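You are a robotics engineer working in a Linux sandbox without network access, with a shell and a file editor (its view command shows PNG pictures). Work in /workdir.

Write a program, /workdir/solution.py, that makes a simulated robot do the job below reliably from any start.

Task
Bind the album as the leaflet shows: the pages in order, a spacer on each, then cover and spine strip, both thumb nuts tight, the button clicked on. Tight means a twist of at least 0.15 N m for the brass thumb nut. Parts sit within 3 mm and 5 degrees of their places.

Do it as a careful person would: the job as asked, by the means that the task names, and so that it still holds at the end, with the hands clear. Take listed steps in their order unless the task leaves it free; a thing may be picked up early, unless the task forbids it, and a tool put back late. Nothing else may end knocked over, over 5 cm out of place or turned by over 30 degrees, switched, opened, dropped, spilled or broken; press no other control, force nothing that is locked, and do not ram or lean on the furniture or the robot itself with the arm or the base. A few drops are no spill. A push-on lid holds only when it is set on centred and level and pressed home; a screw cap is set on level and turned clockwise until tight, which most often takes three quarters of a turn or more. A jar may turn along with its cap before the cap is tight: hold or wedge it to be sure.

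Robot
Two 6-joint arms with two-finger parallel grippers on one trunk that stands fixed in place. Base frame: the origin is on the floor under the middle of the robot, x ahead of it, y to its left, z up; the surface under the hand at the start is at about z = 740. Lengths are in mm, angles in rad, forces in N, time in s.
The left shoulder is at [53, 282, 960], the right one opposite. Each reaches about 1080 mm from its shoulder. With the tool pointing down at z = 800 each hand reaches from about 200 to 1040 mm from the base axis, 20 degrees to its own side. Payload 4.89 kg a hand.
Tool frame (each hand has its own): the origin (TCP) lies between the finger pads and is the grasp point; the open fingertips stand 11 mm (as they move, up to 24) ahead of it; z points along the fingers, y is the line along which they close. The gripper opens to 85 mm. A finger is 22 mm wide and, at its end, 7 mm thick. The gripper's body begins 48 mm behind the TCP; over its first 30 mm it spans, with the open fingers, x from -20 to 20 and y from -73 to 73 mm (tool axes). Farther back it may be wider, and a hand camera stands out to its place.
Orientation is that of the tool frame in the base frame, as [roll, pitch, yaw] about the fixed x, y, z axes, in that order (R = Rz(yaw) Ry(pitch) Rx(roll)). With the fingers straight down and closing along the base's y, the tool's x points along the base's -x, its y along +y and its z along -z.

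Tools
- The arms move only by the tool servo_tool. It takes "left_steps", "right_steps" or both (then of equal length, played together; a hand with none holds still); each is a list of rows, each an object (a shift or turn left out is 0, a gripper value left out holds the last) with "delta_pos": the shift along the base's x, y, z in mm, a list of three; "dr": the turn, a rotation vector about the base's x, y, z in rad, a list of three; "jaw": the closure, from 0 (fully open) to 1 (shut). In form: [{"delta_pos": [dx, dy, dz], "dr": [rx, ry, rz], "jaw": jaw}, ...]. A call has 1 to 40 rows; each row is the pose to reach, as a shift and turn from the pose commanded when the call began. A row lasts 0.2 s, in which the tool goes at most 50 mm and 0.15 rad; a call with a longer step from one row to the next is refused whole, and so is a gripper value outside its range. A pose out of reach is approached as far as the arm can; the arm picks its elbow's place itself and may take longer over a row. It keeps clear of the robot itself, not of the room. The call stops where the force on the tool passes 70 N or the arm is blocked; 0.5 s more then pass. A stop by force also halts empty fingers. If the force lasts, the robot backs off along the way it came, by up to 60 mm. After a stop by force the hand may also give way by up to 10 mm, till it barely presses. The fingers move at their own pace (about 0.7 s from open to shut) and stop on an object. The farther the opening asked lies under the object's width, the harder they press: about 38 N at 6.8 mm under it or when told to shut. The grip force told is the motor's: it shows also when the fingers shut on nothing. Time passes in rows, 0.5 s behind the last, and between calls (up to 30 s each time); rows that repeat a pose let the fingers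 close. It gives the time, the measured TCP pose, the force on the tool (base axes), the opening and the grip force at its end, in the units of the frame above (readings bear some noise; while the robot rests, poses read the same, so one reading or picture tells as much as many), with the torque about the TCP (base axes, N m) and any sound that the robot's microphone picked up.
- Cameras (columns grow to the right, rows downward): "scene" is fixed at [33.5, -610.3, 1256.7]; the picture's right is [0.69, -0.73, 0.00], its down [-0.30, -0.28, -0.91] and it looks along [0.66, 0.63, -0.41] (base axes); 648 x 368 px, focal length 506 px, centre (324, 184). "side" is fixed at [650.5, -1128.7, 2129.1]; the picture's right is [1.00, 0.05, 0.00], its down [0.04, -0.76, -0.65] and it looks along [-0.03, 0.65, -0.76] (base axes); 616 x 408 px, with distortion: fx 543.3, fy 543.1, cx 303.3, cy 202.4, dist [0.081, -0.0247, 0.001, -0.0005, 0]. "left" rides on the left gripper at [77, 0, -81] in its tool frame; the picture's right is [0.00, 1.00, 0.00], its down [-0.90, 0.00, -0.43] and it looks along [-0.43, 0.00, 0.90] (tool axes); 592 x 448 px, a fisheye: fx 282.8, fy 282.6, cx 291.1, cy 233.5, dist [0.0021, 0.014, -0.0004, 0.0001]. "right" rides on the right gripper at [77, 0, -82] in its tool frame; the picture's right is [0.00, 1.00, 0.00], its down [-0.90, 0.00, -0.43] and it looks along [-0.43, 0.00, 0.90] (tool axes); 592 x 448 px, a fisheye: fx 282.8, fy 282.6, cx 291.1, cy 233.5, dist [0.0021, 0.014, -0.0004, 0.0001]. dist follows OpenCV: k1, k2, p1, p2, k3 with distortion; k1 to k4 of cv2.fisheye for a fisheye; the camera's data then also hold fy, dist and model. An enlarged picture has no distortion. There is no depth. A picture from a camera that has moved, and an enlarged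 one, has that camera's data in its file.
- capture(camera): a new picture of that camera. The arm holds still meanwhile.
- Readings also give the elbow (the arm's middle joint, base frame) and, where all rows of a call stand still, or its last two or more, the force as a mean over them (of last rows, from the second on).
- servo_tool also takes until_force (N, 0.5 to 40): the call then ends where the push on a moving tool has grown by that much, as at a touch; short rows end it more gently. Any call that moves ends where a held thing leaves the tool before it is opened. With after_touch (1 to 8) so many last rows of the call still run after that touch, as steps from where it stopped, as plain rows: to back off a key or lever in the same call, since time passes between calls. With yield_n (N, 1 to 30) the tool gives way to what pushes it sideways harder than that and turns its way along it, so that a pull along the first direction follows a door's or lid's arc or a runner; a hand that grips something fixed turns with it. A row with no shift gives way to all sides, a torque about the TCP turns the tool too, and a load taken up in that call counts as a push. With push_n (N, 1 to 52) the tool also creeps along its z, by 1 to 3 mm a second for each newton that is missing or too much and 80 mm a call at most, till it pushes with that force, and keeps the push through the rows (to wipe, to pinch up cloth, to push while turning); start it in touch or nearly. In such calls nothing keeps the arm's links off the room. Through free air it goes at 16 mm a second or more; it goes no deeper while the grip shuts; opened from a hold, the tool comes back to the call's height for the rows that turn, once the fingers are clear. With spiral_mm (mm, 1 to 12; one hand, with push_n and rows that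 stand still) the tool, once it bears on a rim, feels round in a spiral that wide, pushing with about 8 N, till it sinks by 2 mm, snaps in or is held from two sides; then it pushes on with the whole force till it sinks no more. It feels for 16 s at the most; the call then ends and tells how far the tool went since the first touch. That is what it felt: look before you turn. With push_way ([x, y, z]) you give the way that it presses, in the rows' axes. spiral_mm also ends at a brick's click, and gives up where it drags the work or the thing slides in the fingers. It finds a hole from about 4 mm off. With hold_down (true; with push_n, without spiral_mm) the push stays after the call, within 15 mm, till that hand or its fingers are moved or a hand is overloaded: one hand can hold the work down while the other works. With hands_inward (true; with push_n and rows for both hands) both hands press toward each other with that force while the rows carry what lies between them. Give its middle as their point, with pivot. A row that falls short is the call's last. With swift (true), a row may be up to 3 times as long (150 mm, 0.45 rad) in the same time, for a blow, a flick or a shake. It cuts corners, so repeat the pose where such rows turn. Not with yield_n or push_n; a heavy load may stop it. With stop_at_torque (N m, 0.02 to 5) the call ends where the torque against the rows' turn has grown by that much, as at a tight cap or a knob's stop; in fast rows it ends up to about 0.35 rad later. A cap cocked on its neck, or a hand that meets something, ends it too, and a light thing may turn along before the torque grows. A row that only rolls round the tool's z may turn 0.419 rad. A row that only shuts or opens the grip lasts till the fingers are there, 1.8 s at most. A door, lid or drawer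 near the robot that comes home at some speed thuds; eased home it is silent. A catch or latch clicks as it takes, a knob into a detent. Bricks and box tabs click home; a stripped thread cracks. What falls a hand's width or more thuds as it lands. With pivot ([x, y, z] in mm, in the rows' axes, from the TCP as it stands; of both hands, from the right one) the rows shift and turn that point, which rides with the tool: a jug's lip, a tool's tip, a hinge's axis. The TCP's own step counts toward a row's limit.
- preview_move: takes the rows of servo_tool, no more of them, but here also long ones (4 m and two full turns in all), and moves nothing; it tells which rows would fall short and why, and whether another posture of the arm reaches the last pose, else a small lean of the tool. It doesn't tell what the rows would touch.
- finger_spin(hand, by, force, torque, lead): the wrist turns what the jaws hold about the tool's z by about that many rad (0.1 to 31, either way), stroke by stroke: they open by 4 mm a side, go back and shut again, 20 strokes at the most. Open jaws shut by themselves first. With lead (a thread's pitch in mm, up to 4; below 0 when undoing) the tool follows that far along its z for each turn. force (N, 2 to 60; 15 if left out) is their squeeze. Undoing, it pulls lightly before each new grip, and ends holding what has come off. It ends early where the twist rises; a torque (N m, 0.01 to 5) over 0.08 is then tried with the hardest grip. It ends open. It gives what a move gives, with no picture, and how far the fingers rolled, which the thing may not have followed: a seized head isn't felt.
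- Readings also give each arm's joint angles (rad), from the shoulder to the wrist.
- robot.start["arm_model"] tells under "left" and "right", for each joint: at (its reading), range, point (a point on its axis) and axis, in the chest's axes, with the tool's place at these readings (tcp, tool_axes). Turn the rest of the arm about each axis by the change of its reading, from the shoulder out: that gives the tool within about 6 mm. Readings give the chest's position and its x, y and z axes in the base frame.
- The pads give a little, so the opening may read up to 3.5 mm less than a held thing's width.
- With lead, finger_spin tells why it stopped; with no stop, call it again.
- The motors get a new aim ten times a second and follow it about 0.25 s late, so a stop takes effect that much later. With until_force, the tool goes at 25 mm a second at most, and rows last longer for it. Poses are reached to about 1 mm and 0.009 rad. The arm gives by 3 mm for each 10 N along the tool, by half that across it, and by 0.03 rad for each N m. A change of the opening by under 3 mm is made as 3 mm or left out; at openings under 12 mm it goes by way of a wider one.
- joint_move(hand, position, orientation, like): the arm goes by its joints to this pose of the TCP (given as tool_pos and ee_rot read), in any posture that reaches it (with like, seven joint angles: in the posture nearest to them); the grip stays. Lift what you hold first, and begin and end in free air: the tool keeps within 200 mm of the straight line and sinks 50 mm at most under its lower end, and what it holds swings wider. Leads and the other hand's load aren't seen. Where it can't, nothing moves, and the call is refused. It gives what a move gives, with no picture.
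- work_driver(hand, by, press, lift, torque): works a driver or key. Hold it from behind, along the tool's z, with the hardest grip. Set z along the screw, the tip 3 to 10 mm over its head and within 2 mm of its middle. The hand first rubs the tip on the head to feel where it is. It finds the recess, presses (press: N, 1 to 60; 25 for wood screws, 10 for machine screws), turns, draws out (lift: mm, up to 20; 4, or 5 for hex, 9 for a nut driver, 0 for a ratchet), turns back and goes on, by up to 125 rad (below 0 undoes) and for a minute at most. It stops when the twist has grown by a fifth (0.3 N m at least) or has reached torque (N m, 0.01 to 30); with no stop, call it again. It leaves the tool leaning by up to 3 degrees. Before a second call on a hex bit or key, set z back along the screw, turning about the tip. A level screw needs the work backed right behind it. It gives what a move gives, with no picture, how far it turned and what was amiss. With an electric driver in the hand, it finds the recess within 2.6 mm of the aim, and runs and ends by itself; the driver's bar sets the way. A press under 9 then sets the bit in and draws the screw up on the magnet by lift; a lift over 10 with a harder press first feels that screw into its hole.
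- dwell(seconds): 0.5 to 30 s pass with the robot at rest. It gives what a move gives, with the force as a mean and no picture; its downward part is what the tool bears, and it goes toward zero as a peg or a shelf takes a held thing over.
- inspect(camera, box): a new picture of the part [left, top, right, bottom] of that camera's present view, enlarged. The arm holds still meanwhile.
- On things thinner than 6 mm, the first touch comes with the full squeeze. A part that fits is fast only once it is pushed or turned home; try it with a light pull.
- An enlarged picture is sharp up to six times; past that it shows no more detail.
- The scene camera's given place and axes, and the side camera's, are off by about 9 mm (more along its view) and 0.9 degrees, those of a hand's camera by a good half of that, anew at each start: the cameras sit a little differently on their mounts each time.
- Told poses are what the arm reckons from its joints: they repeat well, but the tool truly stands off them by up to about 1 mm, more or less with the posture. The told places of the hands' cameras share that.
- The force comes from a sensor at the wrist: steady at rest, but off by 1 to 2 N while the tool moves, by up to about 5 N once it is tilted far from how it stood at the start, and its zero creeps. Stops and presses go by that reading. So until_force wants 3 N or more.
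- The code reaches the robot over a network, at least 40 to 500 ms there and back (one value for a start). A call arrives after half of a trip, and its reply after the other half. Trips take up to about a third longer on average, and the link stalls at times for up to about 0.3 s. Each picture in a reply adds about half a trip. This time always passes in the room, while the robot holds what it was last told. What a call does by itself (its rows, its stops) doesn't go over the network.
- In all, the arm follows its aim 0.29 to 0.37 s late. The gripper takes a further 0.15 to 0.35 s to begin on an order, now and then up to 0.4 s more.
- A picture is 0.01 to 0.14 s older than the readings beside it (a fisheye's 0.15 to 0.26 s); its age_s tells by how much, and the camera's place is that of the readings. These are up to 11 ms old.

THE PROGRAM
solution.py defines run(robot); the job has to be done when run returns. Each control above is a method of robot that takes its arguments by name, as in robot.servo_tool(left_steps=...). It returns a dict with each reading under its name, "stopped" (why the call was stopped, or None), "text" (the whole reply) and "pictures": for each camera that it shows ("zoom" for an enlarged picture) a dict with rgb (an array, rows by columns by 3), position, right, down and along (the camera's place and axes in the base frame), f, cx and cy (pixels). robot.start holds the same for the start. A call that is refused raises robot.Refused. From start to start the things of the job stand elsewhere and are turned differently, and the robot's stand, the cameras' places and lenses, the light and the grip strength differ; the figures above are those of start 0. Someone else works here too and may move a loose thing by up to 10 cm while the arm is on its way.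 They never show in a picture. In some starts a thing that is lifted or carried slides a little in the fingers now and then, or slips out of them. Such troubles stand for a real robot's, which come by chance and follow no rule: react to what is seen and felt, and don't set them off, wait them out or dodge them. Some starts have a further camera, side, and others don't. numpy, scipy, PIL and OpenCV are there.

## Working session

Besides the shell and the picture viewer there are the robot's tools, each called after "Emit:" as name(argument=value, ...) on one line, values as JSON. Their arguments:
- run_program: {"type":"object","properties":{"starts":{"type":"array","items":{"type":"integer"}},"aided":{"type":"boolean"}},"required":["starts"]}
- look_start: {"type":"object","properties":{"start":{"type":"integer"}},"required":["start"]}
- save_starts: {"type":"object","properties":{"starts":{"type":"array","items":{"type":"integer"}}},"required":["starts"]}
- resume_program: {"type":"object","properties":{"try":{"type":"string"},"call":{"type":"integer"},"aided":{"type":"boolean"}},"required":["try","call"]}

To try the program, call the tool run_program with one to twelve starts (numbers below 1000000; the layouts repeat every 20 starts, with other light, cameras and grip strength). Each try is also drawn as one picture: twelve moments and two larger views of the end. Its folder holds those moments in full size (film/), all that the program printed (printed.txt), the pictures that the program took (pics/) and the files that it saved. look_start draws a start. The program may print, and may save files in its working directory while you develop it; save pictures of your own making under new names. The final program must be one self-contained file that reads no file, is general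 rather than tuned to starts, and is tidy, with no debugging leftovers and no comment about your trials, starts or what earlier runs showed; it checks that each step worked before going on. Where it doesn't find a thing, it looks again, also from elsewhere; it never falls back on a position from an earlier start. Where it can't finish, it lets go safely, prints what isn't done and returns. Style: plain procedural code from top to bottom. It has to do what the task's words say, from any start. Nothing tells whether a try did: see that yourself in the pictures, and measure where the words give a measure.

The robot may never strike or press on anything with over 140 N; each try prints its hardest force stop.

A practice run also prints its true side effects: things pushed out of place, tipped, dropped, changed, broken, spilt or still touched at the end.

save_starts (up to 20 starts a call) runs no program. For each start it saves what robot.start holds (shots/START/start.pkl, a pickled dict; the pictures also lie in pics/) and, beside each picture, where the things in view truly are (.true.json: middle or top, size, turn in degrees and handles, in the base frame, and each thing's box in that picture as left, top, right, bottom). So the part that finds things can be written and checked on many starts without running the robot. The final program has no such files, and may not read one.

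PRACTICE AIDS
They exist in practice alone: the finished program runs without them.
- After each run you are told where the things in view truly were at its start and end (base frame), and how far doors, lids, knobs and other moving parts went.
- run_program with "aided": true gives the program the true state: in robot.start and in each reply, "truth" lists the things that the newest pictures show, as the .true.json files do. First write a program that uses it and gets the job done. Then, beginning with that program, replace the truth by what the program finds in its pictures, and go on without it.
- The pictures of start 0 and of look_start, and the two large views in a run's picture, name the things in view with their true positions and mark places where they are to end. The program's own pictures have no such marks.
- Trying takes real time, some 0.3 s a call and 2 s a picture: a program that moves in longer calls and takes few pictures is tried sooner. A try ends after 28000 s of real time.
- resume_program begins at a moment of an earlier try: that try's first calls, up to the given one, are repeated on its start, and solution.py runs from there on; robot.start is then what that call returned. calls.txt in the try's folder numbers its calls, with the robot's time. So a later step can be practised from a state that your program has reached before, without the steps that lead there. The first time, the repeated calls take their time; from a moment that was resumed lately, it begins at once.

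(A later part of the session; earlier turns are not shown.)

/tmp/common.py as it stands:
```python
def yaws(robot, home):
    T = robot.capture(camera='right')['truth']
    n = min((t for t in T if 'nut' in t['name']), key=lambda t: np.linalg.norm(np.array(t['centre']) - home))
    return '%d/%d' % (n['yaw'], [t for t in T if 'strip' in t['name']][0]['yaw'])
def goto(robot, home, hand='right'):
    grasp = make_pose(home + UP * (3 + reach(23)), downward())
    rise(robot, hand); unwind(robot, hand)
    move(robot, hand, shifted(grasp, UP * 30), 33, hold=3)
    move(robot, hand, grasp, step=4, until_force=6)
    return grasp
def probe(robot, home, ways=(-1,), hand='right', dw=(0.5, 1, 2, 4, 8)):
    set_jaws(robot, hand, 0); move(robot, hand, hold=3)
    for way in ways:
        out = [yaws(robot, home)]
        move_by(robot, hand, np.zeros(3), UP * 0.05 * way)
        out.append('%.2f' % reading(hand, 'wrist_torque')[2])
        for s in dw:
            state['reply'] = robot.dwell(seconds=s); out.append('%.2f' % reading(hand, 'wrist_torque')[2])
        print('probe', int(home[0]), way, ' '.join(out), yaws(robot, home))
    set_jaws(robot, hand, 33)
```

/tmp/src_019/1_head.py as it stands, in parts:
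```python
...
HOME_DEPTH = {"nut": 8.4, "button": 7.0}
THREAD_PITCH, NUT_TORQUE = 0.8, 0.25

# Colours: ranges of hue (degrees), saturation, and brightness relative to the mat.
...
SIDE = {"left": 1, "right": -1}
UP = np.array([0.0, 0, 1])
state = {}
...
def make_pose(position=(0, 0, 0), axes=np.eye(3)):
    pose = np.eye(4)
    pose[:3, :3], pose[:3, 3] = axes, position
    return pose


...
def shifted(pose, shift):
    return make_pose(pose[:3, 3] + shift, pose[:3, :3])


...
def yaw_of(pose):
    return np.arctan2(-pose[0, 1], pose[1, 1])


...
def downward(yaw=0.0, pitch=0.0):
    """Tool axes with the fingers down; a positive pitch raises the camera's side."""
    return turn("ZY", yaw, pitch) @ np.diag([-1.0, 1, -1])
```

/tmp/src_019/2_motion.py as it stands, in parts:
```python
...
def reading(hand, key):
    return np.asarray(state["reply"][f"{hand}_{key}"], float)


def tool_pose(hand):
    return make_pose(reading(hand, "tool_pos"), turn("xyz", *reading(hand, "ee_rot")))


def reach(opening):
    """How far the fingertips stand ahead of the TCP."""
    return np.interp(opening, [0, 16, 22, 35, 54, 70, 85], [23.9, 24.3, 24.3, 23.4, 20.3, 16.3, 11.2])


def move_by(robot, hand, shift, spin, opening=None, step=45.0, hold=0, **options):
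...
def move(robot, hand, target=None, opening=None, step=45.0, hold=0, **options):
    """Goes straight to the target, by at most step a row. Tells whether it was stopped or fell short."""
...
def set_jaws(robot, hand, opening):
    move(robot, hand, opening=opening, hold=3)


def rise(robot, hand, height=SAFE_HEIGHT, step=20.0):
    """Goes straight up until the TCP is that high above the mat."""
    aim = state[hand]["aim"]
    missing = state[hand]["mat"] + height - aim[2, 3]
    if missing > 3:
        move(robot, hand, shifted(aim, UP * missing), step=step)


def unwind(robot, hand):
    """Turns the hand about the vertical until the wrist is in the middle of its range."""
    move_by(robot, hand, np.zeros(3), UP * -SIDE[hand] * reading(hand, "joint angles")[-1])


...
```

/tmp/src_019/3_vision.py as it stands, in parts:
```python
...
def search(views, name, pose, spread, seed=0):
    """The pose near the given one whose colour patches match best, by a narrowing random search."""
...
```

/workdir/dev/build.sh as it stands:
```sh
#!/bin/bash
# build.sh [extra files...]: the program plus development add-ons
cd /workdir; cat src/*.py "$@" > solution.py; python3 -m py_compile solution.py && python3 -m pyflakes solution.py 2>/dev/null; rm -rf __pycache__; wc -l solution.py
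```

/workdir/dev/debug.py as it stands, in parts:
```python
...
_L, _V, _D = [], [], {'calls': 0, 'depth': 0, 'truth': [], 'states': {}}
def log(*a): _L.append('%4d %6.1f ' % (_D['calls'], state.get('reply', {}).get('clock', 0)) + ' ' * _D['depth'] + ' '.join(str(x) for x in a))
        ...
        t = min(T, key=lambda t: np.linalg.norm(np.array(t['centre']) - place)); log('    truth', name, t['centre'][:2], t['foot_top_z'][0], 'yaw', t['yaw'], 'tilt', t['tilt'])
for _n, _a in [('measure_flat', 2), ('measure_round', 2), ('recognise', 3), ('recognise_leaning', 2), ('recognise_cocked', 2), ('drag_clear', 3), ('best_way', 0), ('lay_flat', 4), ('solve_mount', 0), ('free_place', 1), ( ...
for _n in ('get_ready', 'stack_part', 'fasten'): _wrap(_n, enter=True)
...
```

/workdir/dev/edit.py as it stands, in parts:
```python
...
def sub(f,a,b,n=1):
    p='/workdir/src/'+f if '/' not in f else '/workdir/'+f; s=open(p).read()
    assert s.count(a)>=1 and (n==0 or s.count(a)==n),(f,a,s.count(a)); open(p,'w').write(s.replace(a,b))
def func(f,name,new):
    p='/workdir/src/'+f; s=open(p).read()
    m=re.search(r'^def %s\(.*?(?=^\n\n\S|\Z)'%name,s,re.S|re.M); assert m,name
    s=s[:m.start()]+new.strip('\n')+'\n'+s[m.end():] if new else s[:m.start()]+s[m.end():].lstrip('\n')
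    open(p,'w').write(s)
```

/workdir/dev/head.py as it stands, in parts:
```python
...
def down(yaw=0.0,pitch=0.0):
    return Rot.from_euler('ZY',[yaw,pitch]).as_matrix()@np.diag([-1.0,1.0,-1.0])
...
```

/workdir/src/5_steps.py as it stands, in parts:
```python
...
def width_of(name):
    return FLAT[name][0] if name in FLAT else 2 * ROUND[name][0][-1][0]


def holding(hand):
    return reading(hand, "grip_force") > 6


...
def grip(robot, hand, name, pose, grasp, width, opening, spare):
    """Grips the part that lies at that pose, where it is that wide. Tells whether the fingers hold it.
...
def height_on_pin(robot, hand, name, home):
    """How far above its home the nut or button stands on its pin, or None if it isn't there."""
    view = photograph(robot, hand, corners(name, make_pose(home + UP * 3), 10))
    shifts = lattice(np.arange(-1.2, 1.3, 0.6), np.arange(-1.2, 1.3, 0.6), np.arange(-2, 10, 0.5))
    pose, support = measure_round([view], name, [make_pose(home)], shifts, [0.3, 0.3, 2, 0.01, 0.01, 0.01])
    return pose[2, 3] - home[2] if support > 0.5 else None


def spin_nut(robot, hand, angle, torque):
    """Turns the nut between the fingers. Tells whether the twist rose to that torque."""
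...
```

```bash
cd /workdir; python3 - <<'EOF'
import re,glob
for f in sorted(glob.glob('/workdir/runs/020*/log.txt')):
    o=[]
    for part in re.split(r'\n(?=.*>> )',open(f).read())[1:]:
        if '>> fasten  nut' in part:
            o.append(re.search(r'finger_spin (\w)',part)[1]+' '+' '.join('%s/%s'%x for x in re.findall(r"rolled: ([-\d.]+)', 'strokes: (\d+)",part)))
    print(f.split('/')[-2][9:],' | '.join(o))
EOF
cat > /tmp/gen.py <<'EOF'

def _run(robot):
    state['reply'] = robot.start
    for h in SIDE: state[h] = {'aim': tool_pose(h), 'mat': 749.0}
    T = robot.capture(camera='right')['truth']
    state['bound nuts'] = sorted([np.array([*t['centre'][:2], 796.0]) for t in T if 'nut' in t['name']], key=lambda p: -p[0])
    job(robot)
def job(robot):
    hand = 'right'
    for home in state['bound nuts']:
        grasp = goto(robot, home); out = [yaws(robot, home)]
        zero = reading(hand, 'wrist_torque')[2]
        set_jaws(robot, hand, 0); out.append('g%.0f' % reading(hand, 'grip_force'))
        for k in range(60):
            if k == 40: out.append('\n  undo')
            move_by(robot, hand, np.zeros(3), UP * (-0.04 if k < 40 else 0.04))
            out.append('%.0f' % (100 * (reading(hand, 'wrist_torque')[2] - zero)) + ''.join(re.findall('heard:.*', state['reply']['text'])))
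            if k % 5 == 4: out.append('[%s]' % yaws(robot, home).split('/')[0])
        print(int(home[0]), ' '.join(out))
        set_jaws(robot, hand, 33)
    rise(robot, hand)
EOF
dev/build.sh /tmp/common.py dev/debug.py /tmp/gen.py
```

```text
23 r 17.977/7 15.708/6 0.559/2 0.0/2 | r 17.802/7 15.708/6 3.473/4 0.0/2
33 r 17.977/7 15.708/6 4.084/4 0.017/2 | r 17.802/7 15.708/6 5.445/4 0.017/2
34 l 18.85/7 15.708/6 2.426/3 0.017/2 | r 17.802/7 15.708/6 4.538/5 0.0/2
40 l 18.85/7 15.708/6 3.491/4 0.0/2 | r 17.802/7 15.708/6 4.59/4 0.0/2
41 l 18.85/7 15.708/6 3.508/4 0.017/2 | l 18.85/7 15.708/6 3.159/4 0.017/2
43 r 17.977/7 15.708/6 4.241/4 0.017/2 | r 17.802/7 15.708/6 4.241/4 0.017/2
44 r 17.977/7 15.708/6 3.979/4 0.0/2 | r 17.977/7 15.708/6 4.66/4 0.017/2
45 r 17.977/7 15.708/6 4.974/4 0.017/2 | l 18.85/7 15.708/6 3.491/4 0.017/2
46 r 17.977/7 15.533/6 4.381/4 0.017/2 | l 18.85/7 15.708/6 3.526/4 0.0/2
47 r 17.802/7 15.708/6 4.224/4 0.017/2 | r 17.802/7 15.708/6 4.66/4 0.017/2
48 r 17.977/7 15.708/6 4.52/4 0.017/2 | r 17.802/7 15.708/6 4.695/4 0.017/2
49 r 17.977/7 15.708/6 4.241/4 0.017/2 | r 17.802/7 15.708/6 4.677/4 0.017/2
1542 solution.py
```

Emit:
resume_program(try="020_start40", call=415, aided=true)

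```text
start 40: the program ran to its end; ended at 1251 s after 159 calls; force stops 0; side effects: none; picture: runs/028_start40/film.png
truly, at the start (base frame, mm): green album page middle [733.0, 295.0, 762.0], turned -90.0 degrees; kraft spacer middle [733.0, -280.0, 761.0], turned -90.0 degrees; pink album page middle [628.0, 95.0, 762.0], turned -90.0 degrees; kraft spacer middle [733.0, -327.0, 761.0], turned -90.0 degrees; yellow album page middle [761.0, 145.0, 762.0], turned -90.0 degrees; kraft spacer middle [733.0, -374.0, 761.0], turned -90.0 degrees; blue album page middle [628.0, 195.0, 762.0], turned -90.0 degrees; kraft spacer middle [761.0, -233.0, 761.0], turned -90.0 degrees; album front cover middle [628.0, -155.0, 764.0], turned -90.0 degrees; red spine strip middle [628.0, -230.0, 760.0], turned -90.0 degrees; brass thumb nut middle [801.0, -122.0, 755.0], turned 110.0 degrees; brass thumb nut middle [755.0, 46.0, 755.0], turned -136.0 degrees; ivory cover button middle [799.0, 51.0, 755.0], turned 36.0 degrees; album back cover middle [603.0, -30.0, 783.0], turned -90.0 degrees; album project board middle [673.0, -30.0, 752.0], turned -90.0 degrees; album leaflet middle [947.0, -58.0, 873.0], turned -91.0 degrees
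truly, at the end (base frame, mm): green album page middle [602.0, -30.0, 767.0], turned -89.0 degrees; kraft spacer middle [601.0, -11.0, 768.0], turned -89.0 degrees; pink album page middle [602.0, -30.0, 774.0], turned -89.0 degrees; kraft spacer middle [602.0, -11.0, 775.0], turned -89.0 degrees; yellow album page middle [602.0, -30.0, 780.0], turned -89.0 degrees; kraft spacer middle [602.0, -12.0, 781.0], turned -89.0 degrees; blue album page middle [602.0, -30.0, 786.0], turned -89.0 degrees; kraft spacer middle [602.0, -12.0, 788.0], turned -89.0 degrees; album front cover middle [602.0, -30.0, 795.0], turned -90.0 degrees; red spine strip middle [601.0, -12.0, 794.0], turned -89.0 degrees; brass thumb nut middle [562.0, -11.0, 802.0], turned 22.0 degrees; brass thumb nut middle [642.0, -11.0, 802.0], turned 153.0 degrees; ivory cover button middle [597.0, -38.0, 799.0], turned -93.0 degrees; album back cover middle [602.0, -30.0, 783.0], turned -90.0 degrees; album project board middle [672.0, -30.0, 752.0], turned -90.0 degrees; album leaflet middle [947.0, -58.0, 873.0], turned -91.0 degrees
642 178/-90 g39 19 19 15 14 12 [174] 9 3 3 -1 -10 [175] 1 12 18 22 22 [170] 24 15 24 27 15 [159] 23 26 27 29 30 [149] 35 31 33 32 29 [139] 32 32 32 31 36 [132] 33 29 29 29 24 [128] 
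  undo -12 -9 -6 -3 0 [129] 9 -7 -13 -23 -28 [132] -25 -31 -35 -39 -30 [141] -28 -29 -32 -23 -26 [153]
562 59/-89 g38 -2 -6 7 17 19 [57] 24 28 26 30 35 [47] 29 30 30 30 35 [37] 35 33 31 33 38 [26] 35 35 38 34 33 [18] 32 33 33 33 34 [12] 28 30 28 27 24 [8] 24 20 16 13 8 [8] 
  undo -21 -23 -21 -21 -23 [14] -26 -17 -15 -15 -14 [19] -11 -8 -8 -6 -5 [21] -1 4 7 -7 -13 [22]
 159 1250.5 END real 684 s, cpu 2 s ; retries: 0
```

Emit:
resume_program(try="020_start43", call=410, aided=true)

```text
start 43: the program ran to its end; ended at 1245 s after 159 calls; force stops 0; side effects: none; picture: runs/029_start43/film.png
truly, at the start (base frame, mm): green album page middle [733.0, 295.0, 762.0], turned -90.0 degrees; kraft spacer middle [733.0, -280.0, 761.0], turned -90.0 degrees; pink album page middle [628.0, 95.0, 762.0], turned -90.0 degrees; kraft spacer middle [733.0, -327.0, 761.0], turned -90.0 degrees; yellow album page middle [761.0, 145.0, 762.0], turned -90.0 degrees; kraft spacer middle [733.0, -374.0, 761.0], turned -90.0 degrees; blue album page middle [628.0, 195.0, 762.0], turned -90.0 degrees; kraft spacer middle [761.0, -233.0, 761.0], turned -90.0 degrees; album front cover middle [628.0, -155.0, 764.0], turned -90.0 degrees; red spine strip middle [628.0, -230.0, 760.0], turned -90.0 degrees; brass thumb nut middle [738.0, -43.0, 755.0], turned -76.0 degrees; brass thumb nut middle [811.0, -65.0, 755.0], turned -9.0 degrees; ivory cover button middle [714.0, 24.0, 755.0], turned -115.0 degrees; album back cover middle [603.0, -30.0, 783.0], turned -90.0 degrees; album project board middle [673.0, -30.0, 752.0], turned -90.0 degrees
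truly, at the end (base frame, mm): green album page middle [604.0, -30.0, 767.0], turned -89.0 degrees; kraft spacer middle [604.0, -11.0, 768.0], turned -90.0 degrees; pink album page middle [603.0, -30.0, 774.0], turned -89.0 degrees; kraft spacer middle [604.0, -10.0, 781.0], turned -89.0 degrees; yellow album page middle [603.0, -30.0, 780.0], turned -90.0 degrees; kraft spacer middle [604.0, -11.0, 775.0], turned -89.0 degrees; blue album page middle [604.0, -30.0, 787.0], turned -90.0 degrees; kraft spacer middle [604.0, -10.0, 788.0], turned -90.0 degrees; album front cover middle [604.0, -29.0, 795.0], turned -89.0 degrees; red spine strip middle [604.0, -10.0, 794.0], turned -90.0 degrees; brass thumb nut middle [644.0, -11.0, 802.0], turned -115.0 degrees; brass thumb nut middle [564.0, -11.0, 802.0], turned -71.0 degrees; ivory cover button middle [599.0, -37.0, 799.0], turned 155.0 degrees; album back cover middle [604.0, -30.0, 783.0], turned -89.0 degrees; album project board middle [673.0, -30.0, 752.0], turned -90.0 degrees; album leaflet middle [943.0, -30.0, 873.0], turned -90.0 degrees
644 -108/-90 g36 27 19 17 24 22 [-120] 25 26 23 30 28 [-131] 31 26 27 30 30 [-142] 30 30 27 27 29 [-147] 29 25 23 22 20 [-151] 19 16 15 11 11 [-152] 7 2 0 -3 -9 [-151] 4 16 27 33 34 [-155] 
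  undo -3 -10 -19 -26 -25 [-150] -29 -29 -29 -17 -24 [-140] -22 -22 -22 -20 -20 [-128] -22 -20 -19 -19 -14 [-117]
564 -56/-90 g36 20 22 19 21 19 [-64] 19 18 22 17 16 [-68] 14 14 12 9 5 [-70] 1 0 -6 -4 7 [-70] 17 22 23 23 25 [-77] 25 27 26 27 29 [-87] 31 29 25 27 25 [-95] 24 26 24 25 25 [-100] 
  undo -9 -6 -4 3 8 [-99] -7 -15 -23 -27 -25 [-94] -27 -29 -24 -28 -32 [-83] -25 -23 -24 -20 -22 [-72]
 159 1244.4 END real 671 s, cpu 2 s ; retries: 0
```

```bash
cd /workdir; cat > /tmp/e.py <<'EOF'
exec(open('/workdir/dev/edit.py').read())
sub('1_head.py','''THREAD_PITCH, NUT_TORQUE = 0.8, 0.25
''','''THREAD_PITCH = 0.8
# Twists in N m: the one that ends a nut's quick spin, the one it is then turned to, and the least that will do.
SPIN_TWIST, FINAL_TWIST, LEAST_TWIST = 0.22, 0.33, 0.2
''')
func('5_steps.py','tighten','''
def turn_tight(robot, hand):
    """Turns the nut on in small steps with the hardest grip. Gives the twist that it has withstood.

    A quick turn feels harder than the nut truly sits, so the twist is read at rest, after each step.
    """
    unwind(robot, hand)
    zero, twists, withstood = reading(hand, "wrist_torque")[2], [0, 0], 0
    set_jaws(robot, hand, 0)
    for _ in range(60):
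        stopped = move_by(robot, hand, np.zeros(3), UP * -0.04)
        twists.append(reading(hand, "wrist_torque")[2] - zero)
        withstood = max(withstood, min(twists[-3:]))
        if stopped or withstood >= FINAL_TWIST:
            break
    set_jaws(robot, hand, width_of("nut") + 10)
    unwind(robot, hand)
    return withstood


def tighten(robot, hand, home, height):
    """Screws down the nut that stands that high above its home. Tells whether it ends tight and down."""
    for _ in range(8):
        place = home + UP * (max(height, 0) + 3 + reach(width_of("nut")))
        grasp = make_pose(place, downward(yaw_of(state[hand]["aim"])))
        if np.linalg.norm((grasp - state[hand]["aim"])[:3, 3]) > 10:
            move(robot, hand, shifted(grasp, UP * 20), width_of("nut") + 10, step=20, hold=3)
        move(robot, hand, grasp, step=4, until_force=6)
        binds = spin_nut(robot, hand, 31, SPIN_TWIST)
        height = height_on_pin(robot, hand, "nut", home)
        if height is None:
            return False
        if binds and height > 2.5:
            # It binds before it is down: back it off and start it anew.
            spin_nut(robot, hand, -6, 3 * FINAL_TWIST)
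        elif binds and turn_tight(robot, hand) >= LEAST_TWIST:
            return True
    return False
''')
sub('dev/debug.py',"('tighten', 4),","('tighten', 4), ('turn_tight', 2),")
sub('dev/debug.py',"""            return r
        return call""","""                rows = k.get(h + '_steps') or []
                if len(rows) == 1 and abs(rows[0].get('dr', [0] * 3)[2] + 0.04) < 1e-9: _D.setdefault('tw', []).append(round(100 * r[h + '_wrist_torque'][2]))
                elif _D.get('tw'): log('twists', ' '.join(map(str, _D.pop('tw'))), r[h + '_tool_pos'])
            return r
        return call""")
EOF
python3 /tmp/e.py; dev/build.sh dev/debug.py
```

```text
1527 solution.py
```

Emit:
run_program(starts=[34,42,50,51,52,53,54,55,56,57,58,59], aided=true)

```text
start 34: the program ran to its end; ended at 1140 s after 553 calls; force stops 0; side effects: none; picture: runs/030_start34/film.png
truly, at the start (base frame, mm): green album page middle [683.0, 295.0, 762.0], turned -90.0 degrees; kraft spacer middle [683.0, -280.0, 761.0], turned -90.0 degrees; pink album page middle [578.0, 95.0, 762.0], turned -90.0 degrees; kraft spacer middle [683.0, -327.0, 761.0], turned -90.0 degrees; yellow album page middle [711.0, 145.0, 762.0], turned -90.0 degrees; kraft spacer middle [683.0, -374.0, 761.0], turned -90.0 degrees; blue album page middle [578.0, 195.0, 762.0], turned -90.0 degrees; kraft spacer middle [711.0, -233.0, 761.0], turned -90.0 degrees; album front cover middle [578.0, -155.0, 764.0], turned -90.0 degrees; red spine strip middle [578.0, -230.0, 760.0], turned -90.0 degrees; brass thumb nut middle [731.0, 52.0, 755.0], turned 151.0 degrees; brass thumb nut middle [769.0, -136.0, 755.0], turned 92.0 degrees; ivory cover button middle [749.0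, 93.0, 755.0], turned 94.0 degrees; album back cover middle [553.0, -30.0, 783.0], turned -90.0 degrees; album leaflet middle [893.0, -30.0, 873.0], turned -90.0 degrees; album project board middle [623.0, -30.0, 752.0], turned -90.0 degrees
truly, at the end (base frame, mm): green album page middle [553.0, -30.0, 767.0], turned -91.0 degrees; kraft spacer middle [553.0, -12.0, 775.0], turned -91.0 degrees; pink album page middle [553.0, -30.0, 774.0], turned -90.0 degrees; kraft spacer middle [552.0, -11.0, 768.0], turned -91.0 degrees; yellow album page middle [553.0, -30.0, 780.0], turned -91.0 degrees; kraft spacer middle [552.0, -12.0, 781.0], turned -91.0 degrees; blue album page middle [553.0, -30.0, 786.0], turned -91.0 degrees; kraft spacer middle [553.0, -11.0, 788.0], turned -91.0 degrees; album front cover middle [553.0, -30.0, 795.0], turned -91.0 degrees; red spine strip middle [553.0, -11.0, 794.0], turned -91.0 degrees; brass thumb nut middle [593.0, -12.0, 802.0], turned 83.0 degrees; brass thumb nut middle [513.0, -11.0, 802.0], turned 94.0 degrees; ivory cover button middle [548.0, -38.0, 799.0], turned -8.0 degrees; album project board middle [623.0, -30.0, 752.0], turned -90.0 degrees; album back cover middle [553.0, -30.0, 783.0], turned -91.0 degrees; album leaflet middle [893.0, -30.0, 873.0], turned -90.0 degrees
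The album is bound.
 553 1139.5 END real 1963 s, cpu 35 s ; retries: 1

start 42: the program ran to its end; ended at 1022 s after 539 calls; force stops 0; side effects: none; picture: runs/030_start42/film.png
truly, at the start (base frame, mm): green album page middle [683.0, 295.0, 762.0], turned -90.0 degrees; kraft spacer middle [683.0, -280.0, 761.0], turned -90.0 degrees; pink album page middle [578.0, 95.0, 762.0], turned -90.0 degrees; kraft spacer middle [683.0, -327.0, 761.0], turned -90.0 degrees; yellow album page middle [711.0, 145.0, 762.0], turned -90.0 degrees; kraft spacer middle [683.0, -374.0, 761.0], turned -90.0 degrees; blue album page middle [578.0, 195.0, 762.0], turned -90.0 degrees; kraft spacer middle [711.0, -233.0, 761.0], turned -90.0 degrees; album front cover middle [578.0, -155.0, 764.0], turned -90.0 degrees; red spine strip middle [578.0, -230.0, 760.0], turned -90.0 degrees; brass thumb nut middle [655.0, -32.0, 755.0], turned -43.0 degrees; brass thumb nut middle [722.0, 89.0, 755.0], turned -161.0 degrees; ivory cover button middle [767.0, 33.0, 755.0], turned 89.0 degrees; album back cover middle [553.0, -30.0, 783.0], turned -90.0 degrees; album project board middle [623.0, -30.0, 752.0], turned -90.0 degrees
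truly, at the end (base frame, mm): green album page middle [552.0, -30.0, 767.0], turned -90.0 degrees; kraft spacer middle [552.0, -12.0, 768.0], turned -90.0 degrees; pink album page middle [553.0, -30.0, 774.0], turned -89.0 degrees; kraft spacer middle [552.0, -12.0, 775.0], turned -89.0 degrees; yellow album page middle [552.0, -30.0, 780.0], turned -90.0 degrees; kraft spacer middle [552.0, -12.0, 781.0], turned -90.0 degrees; blue album page middle [552.0, -30.0, 786.0], turned -90.0 degrees; kraft spacer middle [552.0, -12.0, 788.0], turned -90.0 degrees; album front cover middle [552.0, -30.0, 795.0], turned -90.0 degrees; red spine strip middle [552.0, -12.0, 794.0], turned -90.0 degrees; brass thumb nut middle [512.0, -12.0, 802.0], turned -129.0 degrees; brass thumb nut middle [592.0, -12.0, 802.0], turned 122.0 degrees; ivory cover button middle [547.0, -38.0, 799.0], turned 88.0 degrees; album project board middle [623.0, -30.0, 752.0], turned -90.0 degrees; album back cover middle [552.0, -31.0, 783.0], turned -90.0 degrees; album leaflet middle [893.0, -30.0, 873.0], turned -90.0 degrees
The album is bound.
 539 1021.8 END real 1801 s, cpu 34 s ; retries: 1

start 50: the program ran to its end; ended at 1131 s after 493 calls; force stops 0; side effects: none; picture: runs/030_start50/film.png
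truly, at the start (base frame, mm): green album page middle [783.0, 295.0, 762.0], turned -90.0 degrees; kraft spacer middle [783.0, -280.0, 761.0], turned -90.0 degrees; pink album page middle [678.0, 95.0, 762.0], turned -90.0 degrees; kraft spacer middle [783.0, -327.0, 761.0], turned -90.0 degrees; yellow album page middle [811.0, 145.0, 762.0], turned -90.0 degrees; kraft spacer middle [783.0, -374.0, 761.0], turned -90.0 degrees; blue album page middle [678.0, 195.0, 762.0], turned -90.0 degrees; kraft spacer middle [811.0, -233.0, 761.0], turned -90.0 degrees; album front cover middle [678.0, -155.0, 764.0], turned -90.0 degrees; red spine strip middle [678.0, -230.0, 760.0], turned -90.0 degrees; brass thumb nut middle [700.0, -98.0, 755.0], turned -112.0 degrees; brass thumb nut middle [856.0, -187.0, 755.0], turned 102.0 degrees; ivory cover button middle [826.0, 69.0, 755.0], turned 151.0 degrees; album back cover middle [653.0, -30.0, 783.0], turned -90.0 degrees; album project board middle [723.0, -30.0, 752.0], turned -90.0 degrees; album leaflet middle [994.0, -68.0, 873.0], turned -89.0 degrees
truly, at the end (base frame, mm): green album page middle [653.0, -30.0, 767.0], turned -91.0 degrees; kraft spacer middle [654.0, -11.0, 775.0], turned -91.0 degrees; pink album page middle [653.0, -30.0, 774.0], turned -91.0 degrees; kraft spacer middle [653.0, -11.0, 768.0], turned -91.0 degrees; yellow album page middle [652.0, -30.0, 780.0], turned -91.0 degrees; kraft spacer middle [653.0, -11.0, 781.0], turned -91.0 degrees; blue album page middle [653.0, -30.0, 786.0], turned -91.0 degrees; kraft spacer middle [653.0, -10.0, 788.0], turned -91.0 degrees; album front cover middle [653.0, -29.0, 795.0], turned -91.0 degrees; red spine strip middle [653.0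, -11.0, 794.0], turned -91.0 degrees; brass thumb nut middle [693.0, -11.0, 802.0], turned -143.0 degrees; brass thumb nut middle [613.0, -10.0, 802.0], turned 14.0 degrees; ivory cover button middle [648.0, -37.0, 799.0], turned 61.0 degrees; album leaflet middle [994.0, -68.0, 873.0], turned -89.0 degrees; album project board middle [723.0, -30.0, 752.0], turned -90.0 degrees; album back cover middle [653.0, -30.0, 783.0], turned -91.0 degrees
The album is bound.
 493 1131.2 END real 1836 s, cpu 34 s ; retries: 0

start 51: the program ran to its end; ended at 1031 s after 516 calls; force stops 0; side effects: none; picture: runs/030_start51/film.png
truly, at the start (base frame, mm): green album page middle [683.0, 295.0, 762.0], turned -90.0 degrees; kraft spacer middle [683.0, -280.0, 761.0], turned -90.0 degrees; pink album page middle [578.0, 95.0, 762.0], turned -90.0 degrees; kraft spacer middle [683.0, -327.0, 761.0], turned -90.0 degrees; yellow album page middle [711.0, 145.0, 762.0], turned -90.0 degrees; kraft spacer middle [683.0, -374.0, 761.0], turned -90.0 degrees; blue album page middle [578.0, 195.0, 762.0], turned -90.0 degrees; kraft spacer middle [711.0, -233.0, 761.0], turned -90.0 degrees; album front cover middle [578.0, -155.0, 764.0], turned -90.0 degrees; red spine strip middle [578.0, -230.0, 760.0], turned -90.0 degrees; brass thumb nut middle [599.0, -101.0, 755.0], turned 87.0 degrees; brass thumb nut middle [683.0, 32.0, 755.0], turned -35.0 degrees; ivory cover button middle [654.0, -74.0, 755.0], turned -146.0 degrees; album back cover middle [553.0, -30.0, 783.0], turned -90.0 degrees; album project board middle [623.0, -30.0, 752.0], turned -90.0 degrees; album leaflet middle [893.0, -16.0, 873.0], turned -90.0 degrees
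truly, at the end (base frame, mm): green album page middle [553.0, -30.0, 767.0], turned -91.0 degrees; kraft spacer middle [553.0, -11.0, 775.0], turned -90.0 degrees; pink album page middle [553.0, -30.0, 774.0], turned -90.0 degrees; kraft spacer middle [553.0, -11.0, 768.0], turned -91.0 degrees; yellow album page middle [553.0, -30.0, 780.0], turned -90.0 degrees; kraft spacer middle [552.0, -11.0, 781.0], turned -90.0 degrees; blue album page middle [552.0, -30.0, 786.0], turned -91.0 degrees; kraft spacer middle [553.0, -11.0, 788.0], turned -91.0 degrees; album front cover middle [552.0, -30.0, 795.0], turned -90.0 degrees; red spine strip middle [552.0, -11.0, 794.0], turned -90.0 degrees; brass thumb nut middle [593.0, -11.0, 802.0], turned 55.0 degrees; brass thumb nut middle [513.0, -10.0, 802.0], turned -123.0 degrees; ivory cover button middle [547.0, -38.0, 799.0], turned -57.0 degrees; album project board middle [623.0, -30.0, 752.0], turned -90.0 degrees; album back cover middle [553.0, -30.0, 783.0], turned -91.0 degrees; album leaflet middle [893.0, -16.0, 873.0], turned -90.0 degrees
The album is bound.
 516 1031.3 END real 1970 s, cpu 34 s ; retries: 0

start 52: the program ran to its end; ended at 1018 s after 538 calls; force stops 0; side effects: none; picture: runs/030_start52/film.png
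truly, at the start (base frame, mm): green album page middle [683.0, 295.0, 762.0], turned -90.0 degrees; kraft spacer middle [683.0, -280.0, 761.0], turned -90.0 degrees; pink album page middle [578.0, 95.0, 762.0], turned -90.0 degrees; kraft spacer middle [683.0, -327.0, 761.0], turned -90.0 degrees; yellow album page middle [711.0, 145.0, 762.0], turned -90.0 degrees; kraft spacer middle [683.0, -374.0, 761.0], turned -90.0 degrees; blue album page middle [578.0, 195.0, 762.0], turned -90.0 degrees; kraft spacer middle [711.0, -233.0, 761.0], turned -90.0 degrees; album front cover middle [578.0, -155.0, 764.0], turned -90.0 degrees; red spine strip middle [578.0, -230.0, 760.0], turned -90.0 degrees; brass thumb nut middle [729.0, -9.0, 755.0], turned 121.0 degrees; brass thumb nut middle [682.0, -194.0, 755.0], turned 93.0 degrees; ivory cover button middle [723.0, -119.0, 755.0], turned -27.0 degrees; album back cover middle [553.0, -30.0, 783.0], turned -90.0 degrees; album project board middle [623.0, -30.0, 752.0], turned -90.0 degrees; album leaflet middle [893.0, -30.0, 873.0], turned -90.0 degrees
truly, at the end (base frame, mm): green album page middle [553.0, -30.0, 767.0], turned -91.0 degrees; kraft spacer middle [552.0, -11.0, 775.0], turned -90.0 degrees; pink album page middle [552.0, -30.0, 774.0], turned -90.0 degrees; kraft spacer middle [552.0, -11.0, 768.0], turned -91.0 degrees; yellow album page middle [552.0, -30.0, 780.0], turned -91.0 degrees; kraft spacer middle [552.0, -11.0, 781.0], turned -91.0 degrees; blue album page middle [552.0, -29.0, 786.0], turned -91.0 degrees; kraft spacer middle [553.0, -11.0, 788.0], turned -91.0 degrees; album front cover middle [552.0, -29.0, 795.0], turned -91.0 degrees; red spine strip middle [552.0,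 -11.0, 794.0], turned -91.0 degrees; brass thumb nut middle [513.0, -10.0, 802.0], turned 20.0 degrees; brass thumb nut middle [593.0, -12.0, 802.0], turned 10.0 degrees; ivory cover button middle [547.0, -37.0, 799.0], turned 62.0 degrees; album project board middle [623.0, -30.0, 752.0], turned -90.0 degrees; album back cover middle [553.0, -30.0, 783.0], turned -91.0 degrees; album leaflet middle [893.0, -30.0, 873.0], turned -90.0 degrees
The album is bound.
 538 1018.2 END real 1949 s, cpu 34 s ; retries: 0

start 53: the program ran to its end; ended at 958 s after 496 calls; force stops 0; side effects: none; picture: runs/030_start53/film.png
truly, at the start (base frame, mm): green album page middle [733.0, 295.0, 762.0], turned -90.0 degrees; kraft spacer middle [733.0, -280.0, 761.0], turned -90.0 degrees; pink album page middle [628.0, 95.0, 762.0], turned -90.0 degrees; kraft spacer middle [733.0, -327.0, 761.0], turned -90.0 degrees; yellow album page middle [761.0, 145.0, 762.0], turned -90.0 degrees; kraft spacer middle [733.0, -374.0, 761.0], turned -90.0 degrees; blue album page middle [628.0, 195.0, 762.0], turned -90.0 degrees; kraft spacer middle [761.0, -233.0, 761.0], turned -90.0 degrees; album front cover middle [628.0, -155.0, 764.0], turned -90.0 degrees; red spine strip middle [628.0, -230.0, 760.0], turned -90.0 degrees; brass thumb nut middle [809.0, -161.0, 755.0], turned 45.0 degrees; brass thumb nut middle [731.0, -27.0, 755.0], turned -99.0 degrees; ivory cover button middle [776.0, 23.0, 755.0], turned 45.0 degrees; album back cover middle [603.0, -30.0, 783.0], turned -90.0 degrees; album project board middle [673.0, -30.0, 752.0], turned -90.0 degrees
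truly, at the end (base frame, mm): green album page middle [604.0, -30.0, 767.0], turned -90.0 degrees; kraft spacer middle [603.0, -11.0, 775.0], turned -90.0 degrees; pink album page middle [603.0, -30.0, 774.0], turned -90.0 degrees; kraft spacer middle [603.0, -11.0, 781.0], turned -90.0 degrees; yellow album page middle [603.0, -30.0, 780.0], turned -90.0 degrees; kraft spacer middle [604.0, -11.0, 768.0], turned -90.0 degrees; blue album page middle [603.0, -30.0, 787.0], turned -90.0 degrees; kraft spacer middle [604.0, -11.0, 788.0], turned -90.0 degrees; album front cover middle [604.0, -30.0, 795.0], turned -90.0 degrees; red spine strip middle [605.0, -11.0, 795.0], turned -91.0 degrees; brass thumb nut middle [564.0, -10.0, 803.0], turned -134.0 degrees; brass thumb nut middle [644.0, -11.0, 803.0], turned 66.0 degrees; ivory cover button middle [599.0, -38.0, 799.0], turned -45.0 degrees; album project board middle [673.0, -30.0, 752.0], turned -90.0 degrees; album back cover middle [603.0, -30.0, 783.0], turned -91.0 degrees; album leaflet middle [947.0, -46.0, 873.0], turned -90.0 degrees
The album is bound.
 496  957.8 END real 1874 s, cpu 41 s ; retries: 2

start 54: the program ran to its end; ended at 1153 s after 503 calls; force stops 0; side effects: none; picture: runs/030_start54/film.png
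truly, at the start (base frame, mm): green album page middle [683.0, 295.0, 762.0], turned -90.0 degrees; kraft spacer middle [683.0, -280.0, 761.0], turned -90.0 degrees; pink album page middle [578.0, 95.0, 762.0], turned -90.0 degrees; kraft spacer middle [683.0, -327.0, 761.0], turned -90.0 degrees; yellow album page middle [711.0, 145.0, 762.0], turned -90.0 degrees; kraft spacer middle [683.0, -374.0, 761.0], turned -90.0 degrees; blue album page middle [578.0, 195.0, 762.0], turned -90.0 degrees; kraft spacer middle [711.0, -233.0, 761.0], turned -90.0 degrees; album front cover middle [578.0, -155.0, 764.0], turned -90.0 degrees; red spine strip middle [578.0, -230.0, 760.0], turned -90.0 degrees; brass thumb nut middle [731.0, 52.0, 755.0], turned 152.0 degrees; brass thumb nut middle [769.0, -136.0, 755.0], turned 92.0 degrees; ivory cover button middle [749.0, 93.0, 755.0], turned 94.0 degrees; album project board middle [623.0, -30.0, 752.0], turned -90.0 degrees; album back cover middle [553.0, -30.0, 783.0], turned -90.0 degrees; album leaflet middle [893.0, -30.0, 873.0], turned -90.0 degrees
truly, at the end (base frame, mm): green album page middle [552.0, -30.0, 767.0], turned -90.0 degrees; kraft spacer middle [552.0, -12.0, 781.0], turned -90.0 degrees; pink album page middle [552.0, -30.0, 774.0], turned -90.0 degrees; kraft spacer middle [552.0, -12.0, 775.0], turned -90.0 degrees; yellow album page middle [552.0, -30.0, 780.0], turned -90.0 degrees; kraft spacer middle [552.0, -11.0, 768.0], turned -90.0 degrees; blue album page middle [552.0, -30.0, 786.0], turned -90.0 degrees; kraft spacer middle [552.0, -11.0, 788.0], turned -90.0 degrees; album front cover middle [552.0, -30.0, 795.0], turned -90.0 degrees; red spine strip middle [552.0, -11.0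, 794.0], turned -90.0 degrees; brass thumb nut middle [592.0, -12.0, 802.0], turned 79.0 degrees; brass thumb nut middle [512.0, -12.0, 802.0], turned 69.0 degrees; ivory cover button middle [547.0, -38.0, 799.0], turned -4.0 degrees; album project board middle [623.0, -30.0, 752.0], turned -90.0 degrees; album back cover middle [552.0, -31.0, 783.0], turned -90.0 degrees; album leaflet middle [893.0, -30.0, 873.0], turned -90.0 degrees
The album is bound.
 503 1152.9 END real 1897 s, cpu 35 s ; retries: 1

start 55: the program ran to its end; ended at 1036 s after 538 calls; force stops 0; side effects: none; picture: runs/030_start55/film.png
truly, at the start (base frame, mm): green album page middle [733.0, 345.0, 762.0], turned -90.0 degrees; kraft spacer middle [733.0, -230.0, 761.0], turned -90.0 degrees; pink album page middle [628.0, 145.0, 762.0], turned -90.0 degrees; kraft spacer middle [733.0, -277.0, 761.0], turned -90.0 degrees; yellow album page middle [761.0, 195.0, 762.0], turned -90.0 degrees; kraft spacer middle [733.0, -324.0, 761.0], turned -90.0 degrees; blue album page middle [628.0, 245.0, 762.0], turned -90.0 degrees; kraft spacer middle [761.0, -183.0, 761.0], turned -90.0 degrees; album front cover middle [628.0, -105.0, 764.0], turned -90.0 degrees; red spine strip middle [628.0, -180.0, 760.0], turned -90.0 degrees; brass thumb nut middle [772.0, 0.0, 755.0], turned 45.0 degrees; brass thumb nut middle [721.0, -114.0, 755.0], turned -61.0 degrees; ivory cover button middle [685.0, -43.0, 755.0], turned 161.0 degrees; album back cover middle [603.0, 20.0, 783.0], turned -90.0 degrees; album project board middle [673.0, 20.0, 752.0], turned -90.0 degrees; album leaflet middle [942.0, 35.0, 873.0], turned -90.0 degrees
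truly, at the end (base frame, mm): green album page middle [601.0, 19.0, 767.0], turned -90.0 degrees; kraft spacer middle [601.0, 38.0, 775.0], turned -90.0 degrees; pink album page middle [601.0, 19.0, 774.0], turned -90.0 degrees; kraft spacer middle [601.0, 38.0, 768.0], turned -90.0 degrees; yellow album page middle [601.0, 19.0, 780.0], turned -90.0 degrees; kraft spacer middle [601.0, 38.0, 781.0], turned -90.0 degrees; blue album page middle [601.0, 19.0, 786.0], turned -90.0 degrees; kraft spacer middle [601.0, 38.0, 788.0], turned -90.0 degrees; album front cover middle [600.0, 19.0, 795.0], turned -90.0 degrees; red spine strip middle [601.0, 38.0, 794.0], turned -90.0 degrees; brass thumb nut middle [561.0, 38.0, 802.0], turned -63.0 degrees; brass thumb nut middle [641.0, 38.0, 802.0], turned -165.0 degrees; ivory cover button middle [595.0, 11.0, 799.0], turned -107.0 degrees; album project board middle [672.0, 20.0, 752.0], turned -90.0 degrees; album back cover middle [601.0, 19.0, 783.0], turned -90.0 degrees; album leaflet middle [942.0, 35.0, 873.0], turned -90.0 degrees
The album is bound.
 538 1036.3 END real 1992 s, cpu 34 s ; retries: 0

start 56: the program ran to its end; ended at 1142 s after 555 calls; force stops 0; side effects: none; picture: runs/030_start56/film.png
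truly, at the start (base frame, mm): green album page middle [783.0, 345.0, 762.0], turned -90.0 degrees; kraft spacer middle [783.0, -230.0, 761.0], turned -90.0 degrees; pink album page middle [678.0, 145.0, 762.0], turned -90.0 degrees; kraft spacer middle [783.0, -277.0, 761.0], turned -90.0 degrees; yellow album page middle [811.0, 195.0, 762.0], turned -90.0 degrees; kraft spacer middle [783.0, -324.0, 761.0], turned -90.0 degrees; blue album page middle [678.0, 245.0, 762.0], turned -90.0 degrees; kraft spacer middle [811.0, -183.0, 761.0], turned -90.0 degrees; album front cover middle [678.0, -105.0, 764.0], turned -90.0 degrees; red spine strip middle [678.0, -180.0, 760.0], turned -90.0 degrees; brass thumb nut middle [868.0, -75.0, 755.0], turned -22.0 degrees; brass thumb nut middle [818.0, 44.0, 755.0], turned 72.0 degrees; ivory cover button middle [813.0, 135.0, 755.0], turned -5.0 degrees; album back cover middle [653.0, 20.0, 783.0], turned -90.0 degrees; album project board middle [723.0, 20.0, 752.0], turned -90.0 degrees
truly, at the end (base frame, mm): green album page middle [654.0, 20.0, 767.0], turned -90.0 degrees; kraft spacer middle [653.0, 38.0, 775.0], turned -89.0 degrees; pink album page middle [653.0, 20.0, 774.0], turned -89.0 degrees; kraft spacer middle [653.0, 38.0, 768.0], turned -89.0 degrees; yellow album page middle [653.0, 20.0, 780.0], turned -90.0 degrees; kraft spacer middle [653.0, 38.0, 781.0], turned -89.0 degrees; blue album page middle [653.0, 19.0, 786.0], turned -89.0 degrees; kraft spacer middle [653.0, 39.0, 788.0], turned -90.0 degrees; album front cover middle [653.0, 20.0, 795.0], turned -89.0 degrees; red spine strip middle [653.0, 38.0, 794.0], turned -90.0 degrees; brass thumb nut middle [613.0, 38.0, 802.0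], turned -124.0 degrees; brass thumb nut middle [693.0, 39.0, 802.0], turned -25.0 degrees; ivory cover button middle [648.0, 12.0, 799.0], turned -94.0 degrees; album back cover middle [653.0, 19.0, 783.0], turned -90.0 degrees; album project board middle [723.0, 20.0, 752.0], turned -90.0 degrees; album leaflet middle [993.0, 20.0, 873.0], turned -90.0 degrees
The album is bound.
 555 1141.9 END real 2036 s, cpu 35 s ; retries: 1

start 57: the program ran to its end; ended at 1006 s after 506 calls; force stops 0; side effects: none; picture: runs/030_start57/film.png
truly, at the start (base frame, mm): green album page middle [733.0, 295.0, 762.0], turned -90.0 degrees; kraft spacer middle [733.0, -280.0, 761.0], turned -90.0 degrees; pink album page middle [628.0, 95.0, 762.0], turned -90.0 degrees; kraft spacer middle [733.0, -327.0, 761.0], turned -90.0 degrees; yellow album page middle [761.0, 145.0, 762.0], turned -90.0 degrees; kraft spacer middle [733.0, -374.0, 761.0], turned -90.0 degrees; blue album page middle [628.0, 195.0, 762.0], turned -90.0 degrees; kraft spacer middle [761.0, -233.0, 761.0], turned -90.0 degrees; album front cover middle [628.0, -155.0, 764.0], turned -90.0 degrees; red spine strip middle [628.0, -230.0, 760.0], turned -90.0 degrees; brass thumb nut middle [771.0, -41.0, 755.0], turned 122.0 degrees; brass thumb nut middle [788.0, 44.0, 755.0], turned 96.0 degrees; ivory cover button middle [780.0, -91.0, 755.0], turned 155.0 degrees; album back cover middle [603.0, -30.0, 783.0], turned -90.0 degrees; album project board middle [673.0, -30.0, 752.0], turned -90.0 degrees; album leaflet middle [945.0, 11.0, 873.0], turned -89.0 degrees
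truly, at the end (base frame, mm): green album page middle [603.0, -30.0, 767.0], turned -91.0 degrees; kraft spacer middle [603.0, -11.0, 768.0], turned -90.0 degrees; pink album page middle [602.0, -30.0, 774.0], turned -90.0 degrees; kraft spacer middle [602.0, -11.0, 775.0], turned -90.0 degrees; yellow album page middle [602.0, -30.0, 780.0], turned -91.0 degrees; kraft spacer middle [603.0, -11.0, 781.0], turned -90.0 degrees; blue album page middle [602.0, -30.0, 787.0], turned -90.0 degrees; kraft spacer middle [602.0, -11.0, 788.0], turned -90.0 degrees; album front cover middle [602.0, -30.0, 795.0], turned -91.0 degrees; red spine strip middle [602.0, -11.0, 794.0], turned -91.0 degrees; brass thumb nut middle [771.0, -46.0, 758.0], turned 123.0 degrees; brass thumb nut middle [643.0, -11.0, 802.0], turned 3.0 degrees; ivory cover button middle [780.0, -91.0, 755.0], turned 155.0 degrees; album back cover middle [603.0, -30.0, 783.0], turned -91.0 degrees; album project board middle [673.0, -30.0, 752.0], turned -90.0 degrees; album leaflet middle [945.0, 11.0, 873.0], turned -89.0 degrees
Stopped: no loose nut is to be found. Not done: second thumb nut, button.
 506 1005.6 END real 1488 s, cpu 48 s ; retries: 1

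start 58: the program ran to its end; ended at 1260 s after 560 calls; force stops 0; side effects: none; picture: runs/030_start58/film.png
truly, at the start (base frame, mm): green album page middle [683.0, 295.0, 762.0], turned -90.0 degrees; kraft spacer middle [683.0, -280.0, 761.0], turned -90.0 degrees; pink album page middle [578.0, 95.0, 762.0], turned -90.0 degrees; kraft spacer middle [683.0, -327.0, 761.0], turned -90.0 degrees; yellow album page middle [711.0, 145.0, 762.0], turned -90.0 degrees; kraft spacer middle [683.0, -374.0, 761.0], turned -90.0 degrees; blue album page middle [578.0, 195.0, 762.0], turned -90.0 degrees; kraft spacer middle [711.0, -233.0, 761.0], turned -90.0 degrees; album front cover middle [578.0, -155.0, 764.0], turned -90.0 degrees; red spine strip middle [578.0, -230.0, 760.0], turned -90.0 degrees; brass thumb nut middle [674.0, -45.0, 755.0], turned 139.0 degrees; brass thumb nut middle [762.0, -45.0, 755.0], turned -8.0 degrees; ivory cover button middle [719.0, 83.0, 755.0], turned 126.0 degrees; album back cover middle [553.0, -30.0, 783.0], turned -90.0 degrees; album project board middle [623.0, -30.0, 752.0], turned -90.0 degrees; album leaflet middle [896.0, -22.0, 873.0], turned -91.0 degrees
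truly, at the end (base frame, mm): green album page middle [553.0, -30.0, 767.0], turned -91.0 degrees; kraft spacer middle [553.0, -12.0, 775.0], turned -91.0 degrees; pink album page middle [552.0, -30.0, 774.0], turned -91.0 degrees; kraft spacer middle [553.0, -11.0, 768.0], turned -91.0 degrees; yellow album page middle [552.0, -30.0, 780.0], turned -91.0 degrees; kraft spacer middle [553.0, -11.0, 781.0], turned -91.0 degrees; blue album page middle [552.0, -30.0, 786.0], turned -91.0 degrees; kraft spacer middle [552.0, -11.0, 788.0], turned -91.0 degrees; album front cover middle [552.0, -30.0, 795.0], turned -91.0 degrees; red spine strip middle [552.0, -11.0, 794.0], turned -91.0 degrees; brass thumb nut middle [593.0, -12.0, 802.0], turned 70.0 degrees; brass thumb nut middle [513.0, -10.0, 802.0], turned -119.0 degrees; ivory cover button middle [547.0, -37.0, 799.0], turned 36.0 degrees; album project board middle [623.0, -30.0, 752.0], turned -90.0 degrees; album back cover middle [553.0, -30.0, 783.0], turned -91.0 degrees; album leaflet middle [896.0, -22.0, 873.0], turned -91.0 degrees
The album is bound.
 560 1259.5 END real 2285 s, cpu 58 s ; retries: 1

start 59: the program ran to its end; ended at 1114 s after 530 calls; force stops 0; side effects: none; picture: runs/030_start59/film.png
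truly, at the start (base frame, mm): green album page middle [683.0, 295.0, 762.0], turned -90.0 degrees; kraft spacer middle [683.0, -280.0, 761.0], turned -90.0 degrees; pink album page middle [578.0, 95.0, 762.0], turned -90.0 degrees; kraft spacer middle [683.0, -327.0, 761.0], turned -90.0 degrees; yellow album page middle [711.0, 145.0, 762.0], turned -90.0 degrees; kraft spacer middle [683.0, -374.0, 761.0], turned -90.0 degrees; blue album page middle [578.0, 195.0, 762.0], turned -90.0 degrees; kraft spacer middle [711.0, -233.0, 761.0], turned -90.0 degrees; album front cover middle [578.0, -155.0, 764.0], turned -90.0 degrees; red spine strip middle [578.0, -230.0, 760.0], turned -90.0 degrees; brass thumb nut middle [742.0, 59.0, 755.0], turned 66.0 degrees; brass thumb nut middle [682.0, 19.0, 755.0], turned -62.0 degrees; ivory cover button middle [699.0, 62.0, 755.0], turned 69.0 degrees; album back cover middle [553.0, -30.0, 783.0], turned -90.0 degrees; album project board middle [623.0, -30.0, 752.0], turned -90.0 degrees; album leaflet middle [893.0, -30.0, 873.0], turned -90.0 degrees
truly, at the end (base frame, mm): green album page middle [554.0, -31.0, 767.0], turned -90.0 degrees; kraft spacer middle [554.0, -11.0, 775.0], turned -90.0 degrees; pink album page middle [554.0, -31.0, 774.0], turned -90.0 degrees; kraft spacer middle [553.0, -12.0, 768.0], turned -90.0 degrees; yellow album page middle [554.0, -31.0, 780.0], turned -90.0 degrees; kraft spacer middle [553.0, -11.0, 781.0], turned -90.0 degrees; blue album page middle [553.0, -30.0, 786.0], turned -90.0 degrees; kraft spacer middle [553.0, -12.0, 788.0], turned -90.0 degrees; album front cover middle [554.0, -30.0, 795.0], turned -90.0 degrees; red spine strip middle [553.0, -12.0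, 794.0], turned -90.0 degrees; brass thumb nut middle [594.0, -12.0, 802.0], turned -32.0 degrees; brass thumb nut middle [514.0, -12.0, 802.0], turned -174.0 degrees; ivory cover button middle [549.0, -38.0, 799.0], turned -21.0 degrees; album project board middle [623.0, -30.0, 752.0], turned -90.0 degrees; album back cover middle [554.0, -31.0, 783.0], turned -90.0 degrees; album leaflet middle [893.0, -30.0, 873.0], turned -90.0 degrees
The album is bound.
 530 1113.5 END real 1972 s, cpu 34 s ; retries: 0
```

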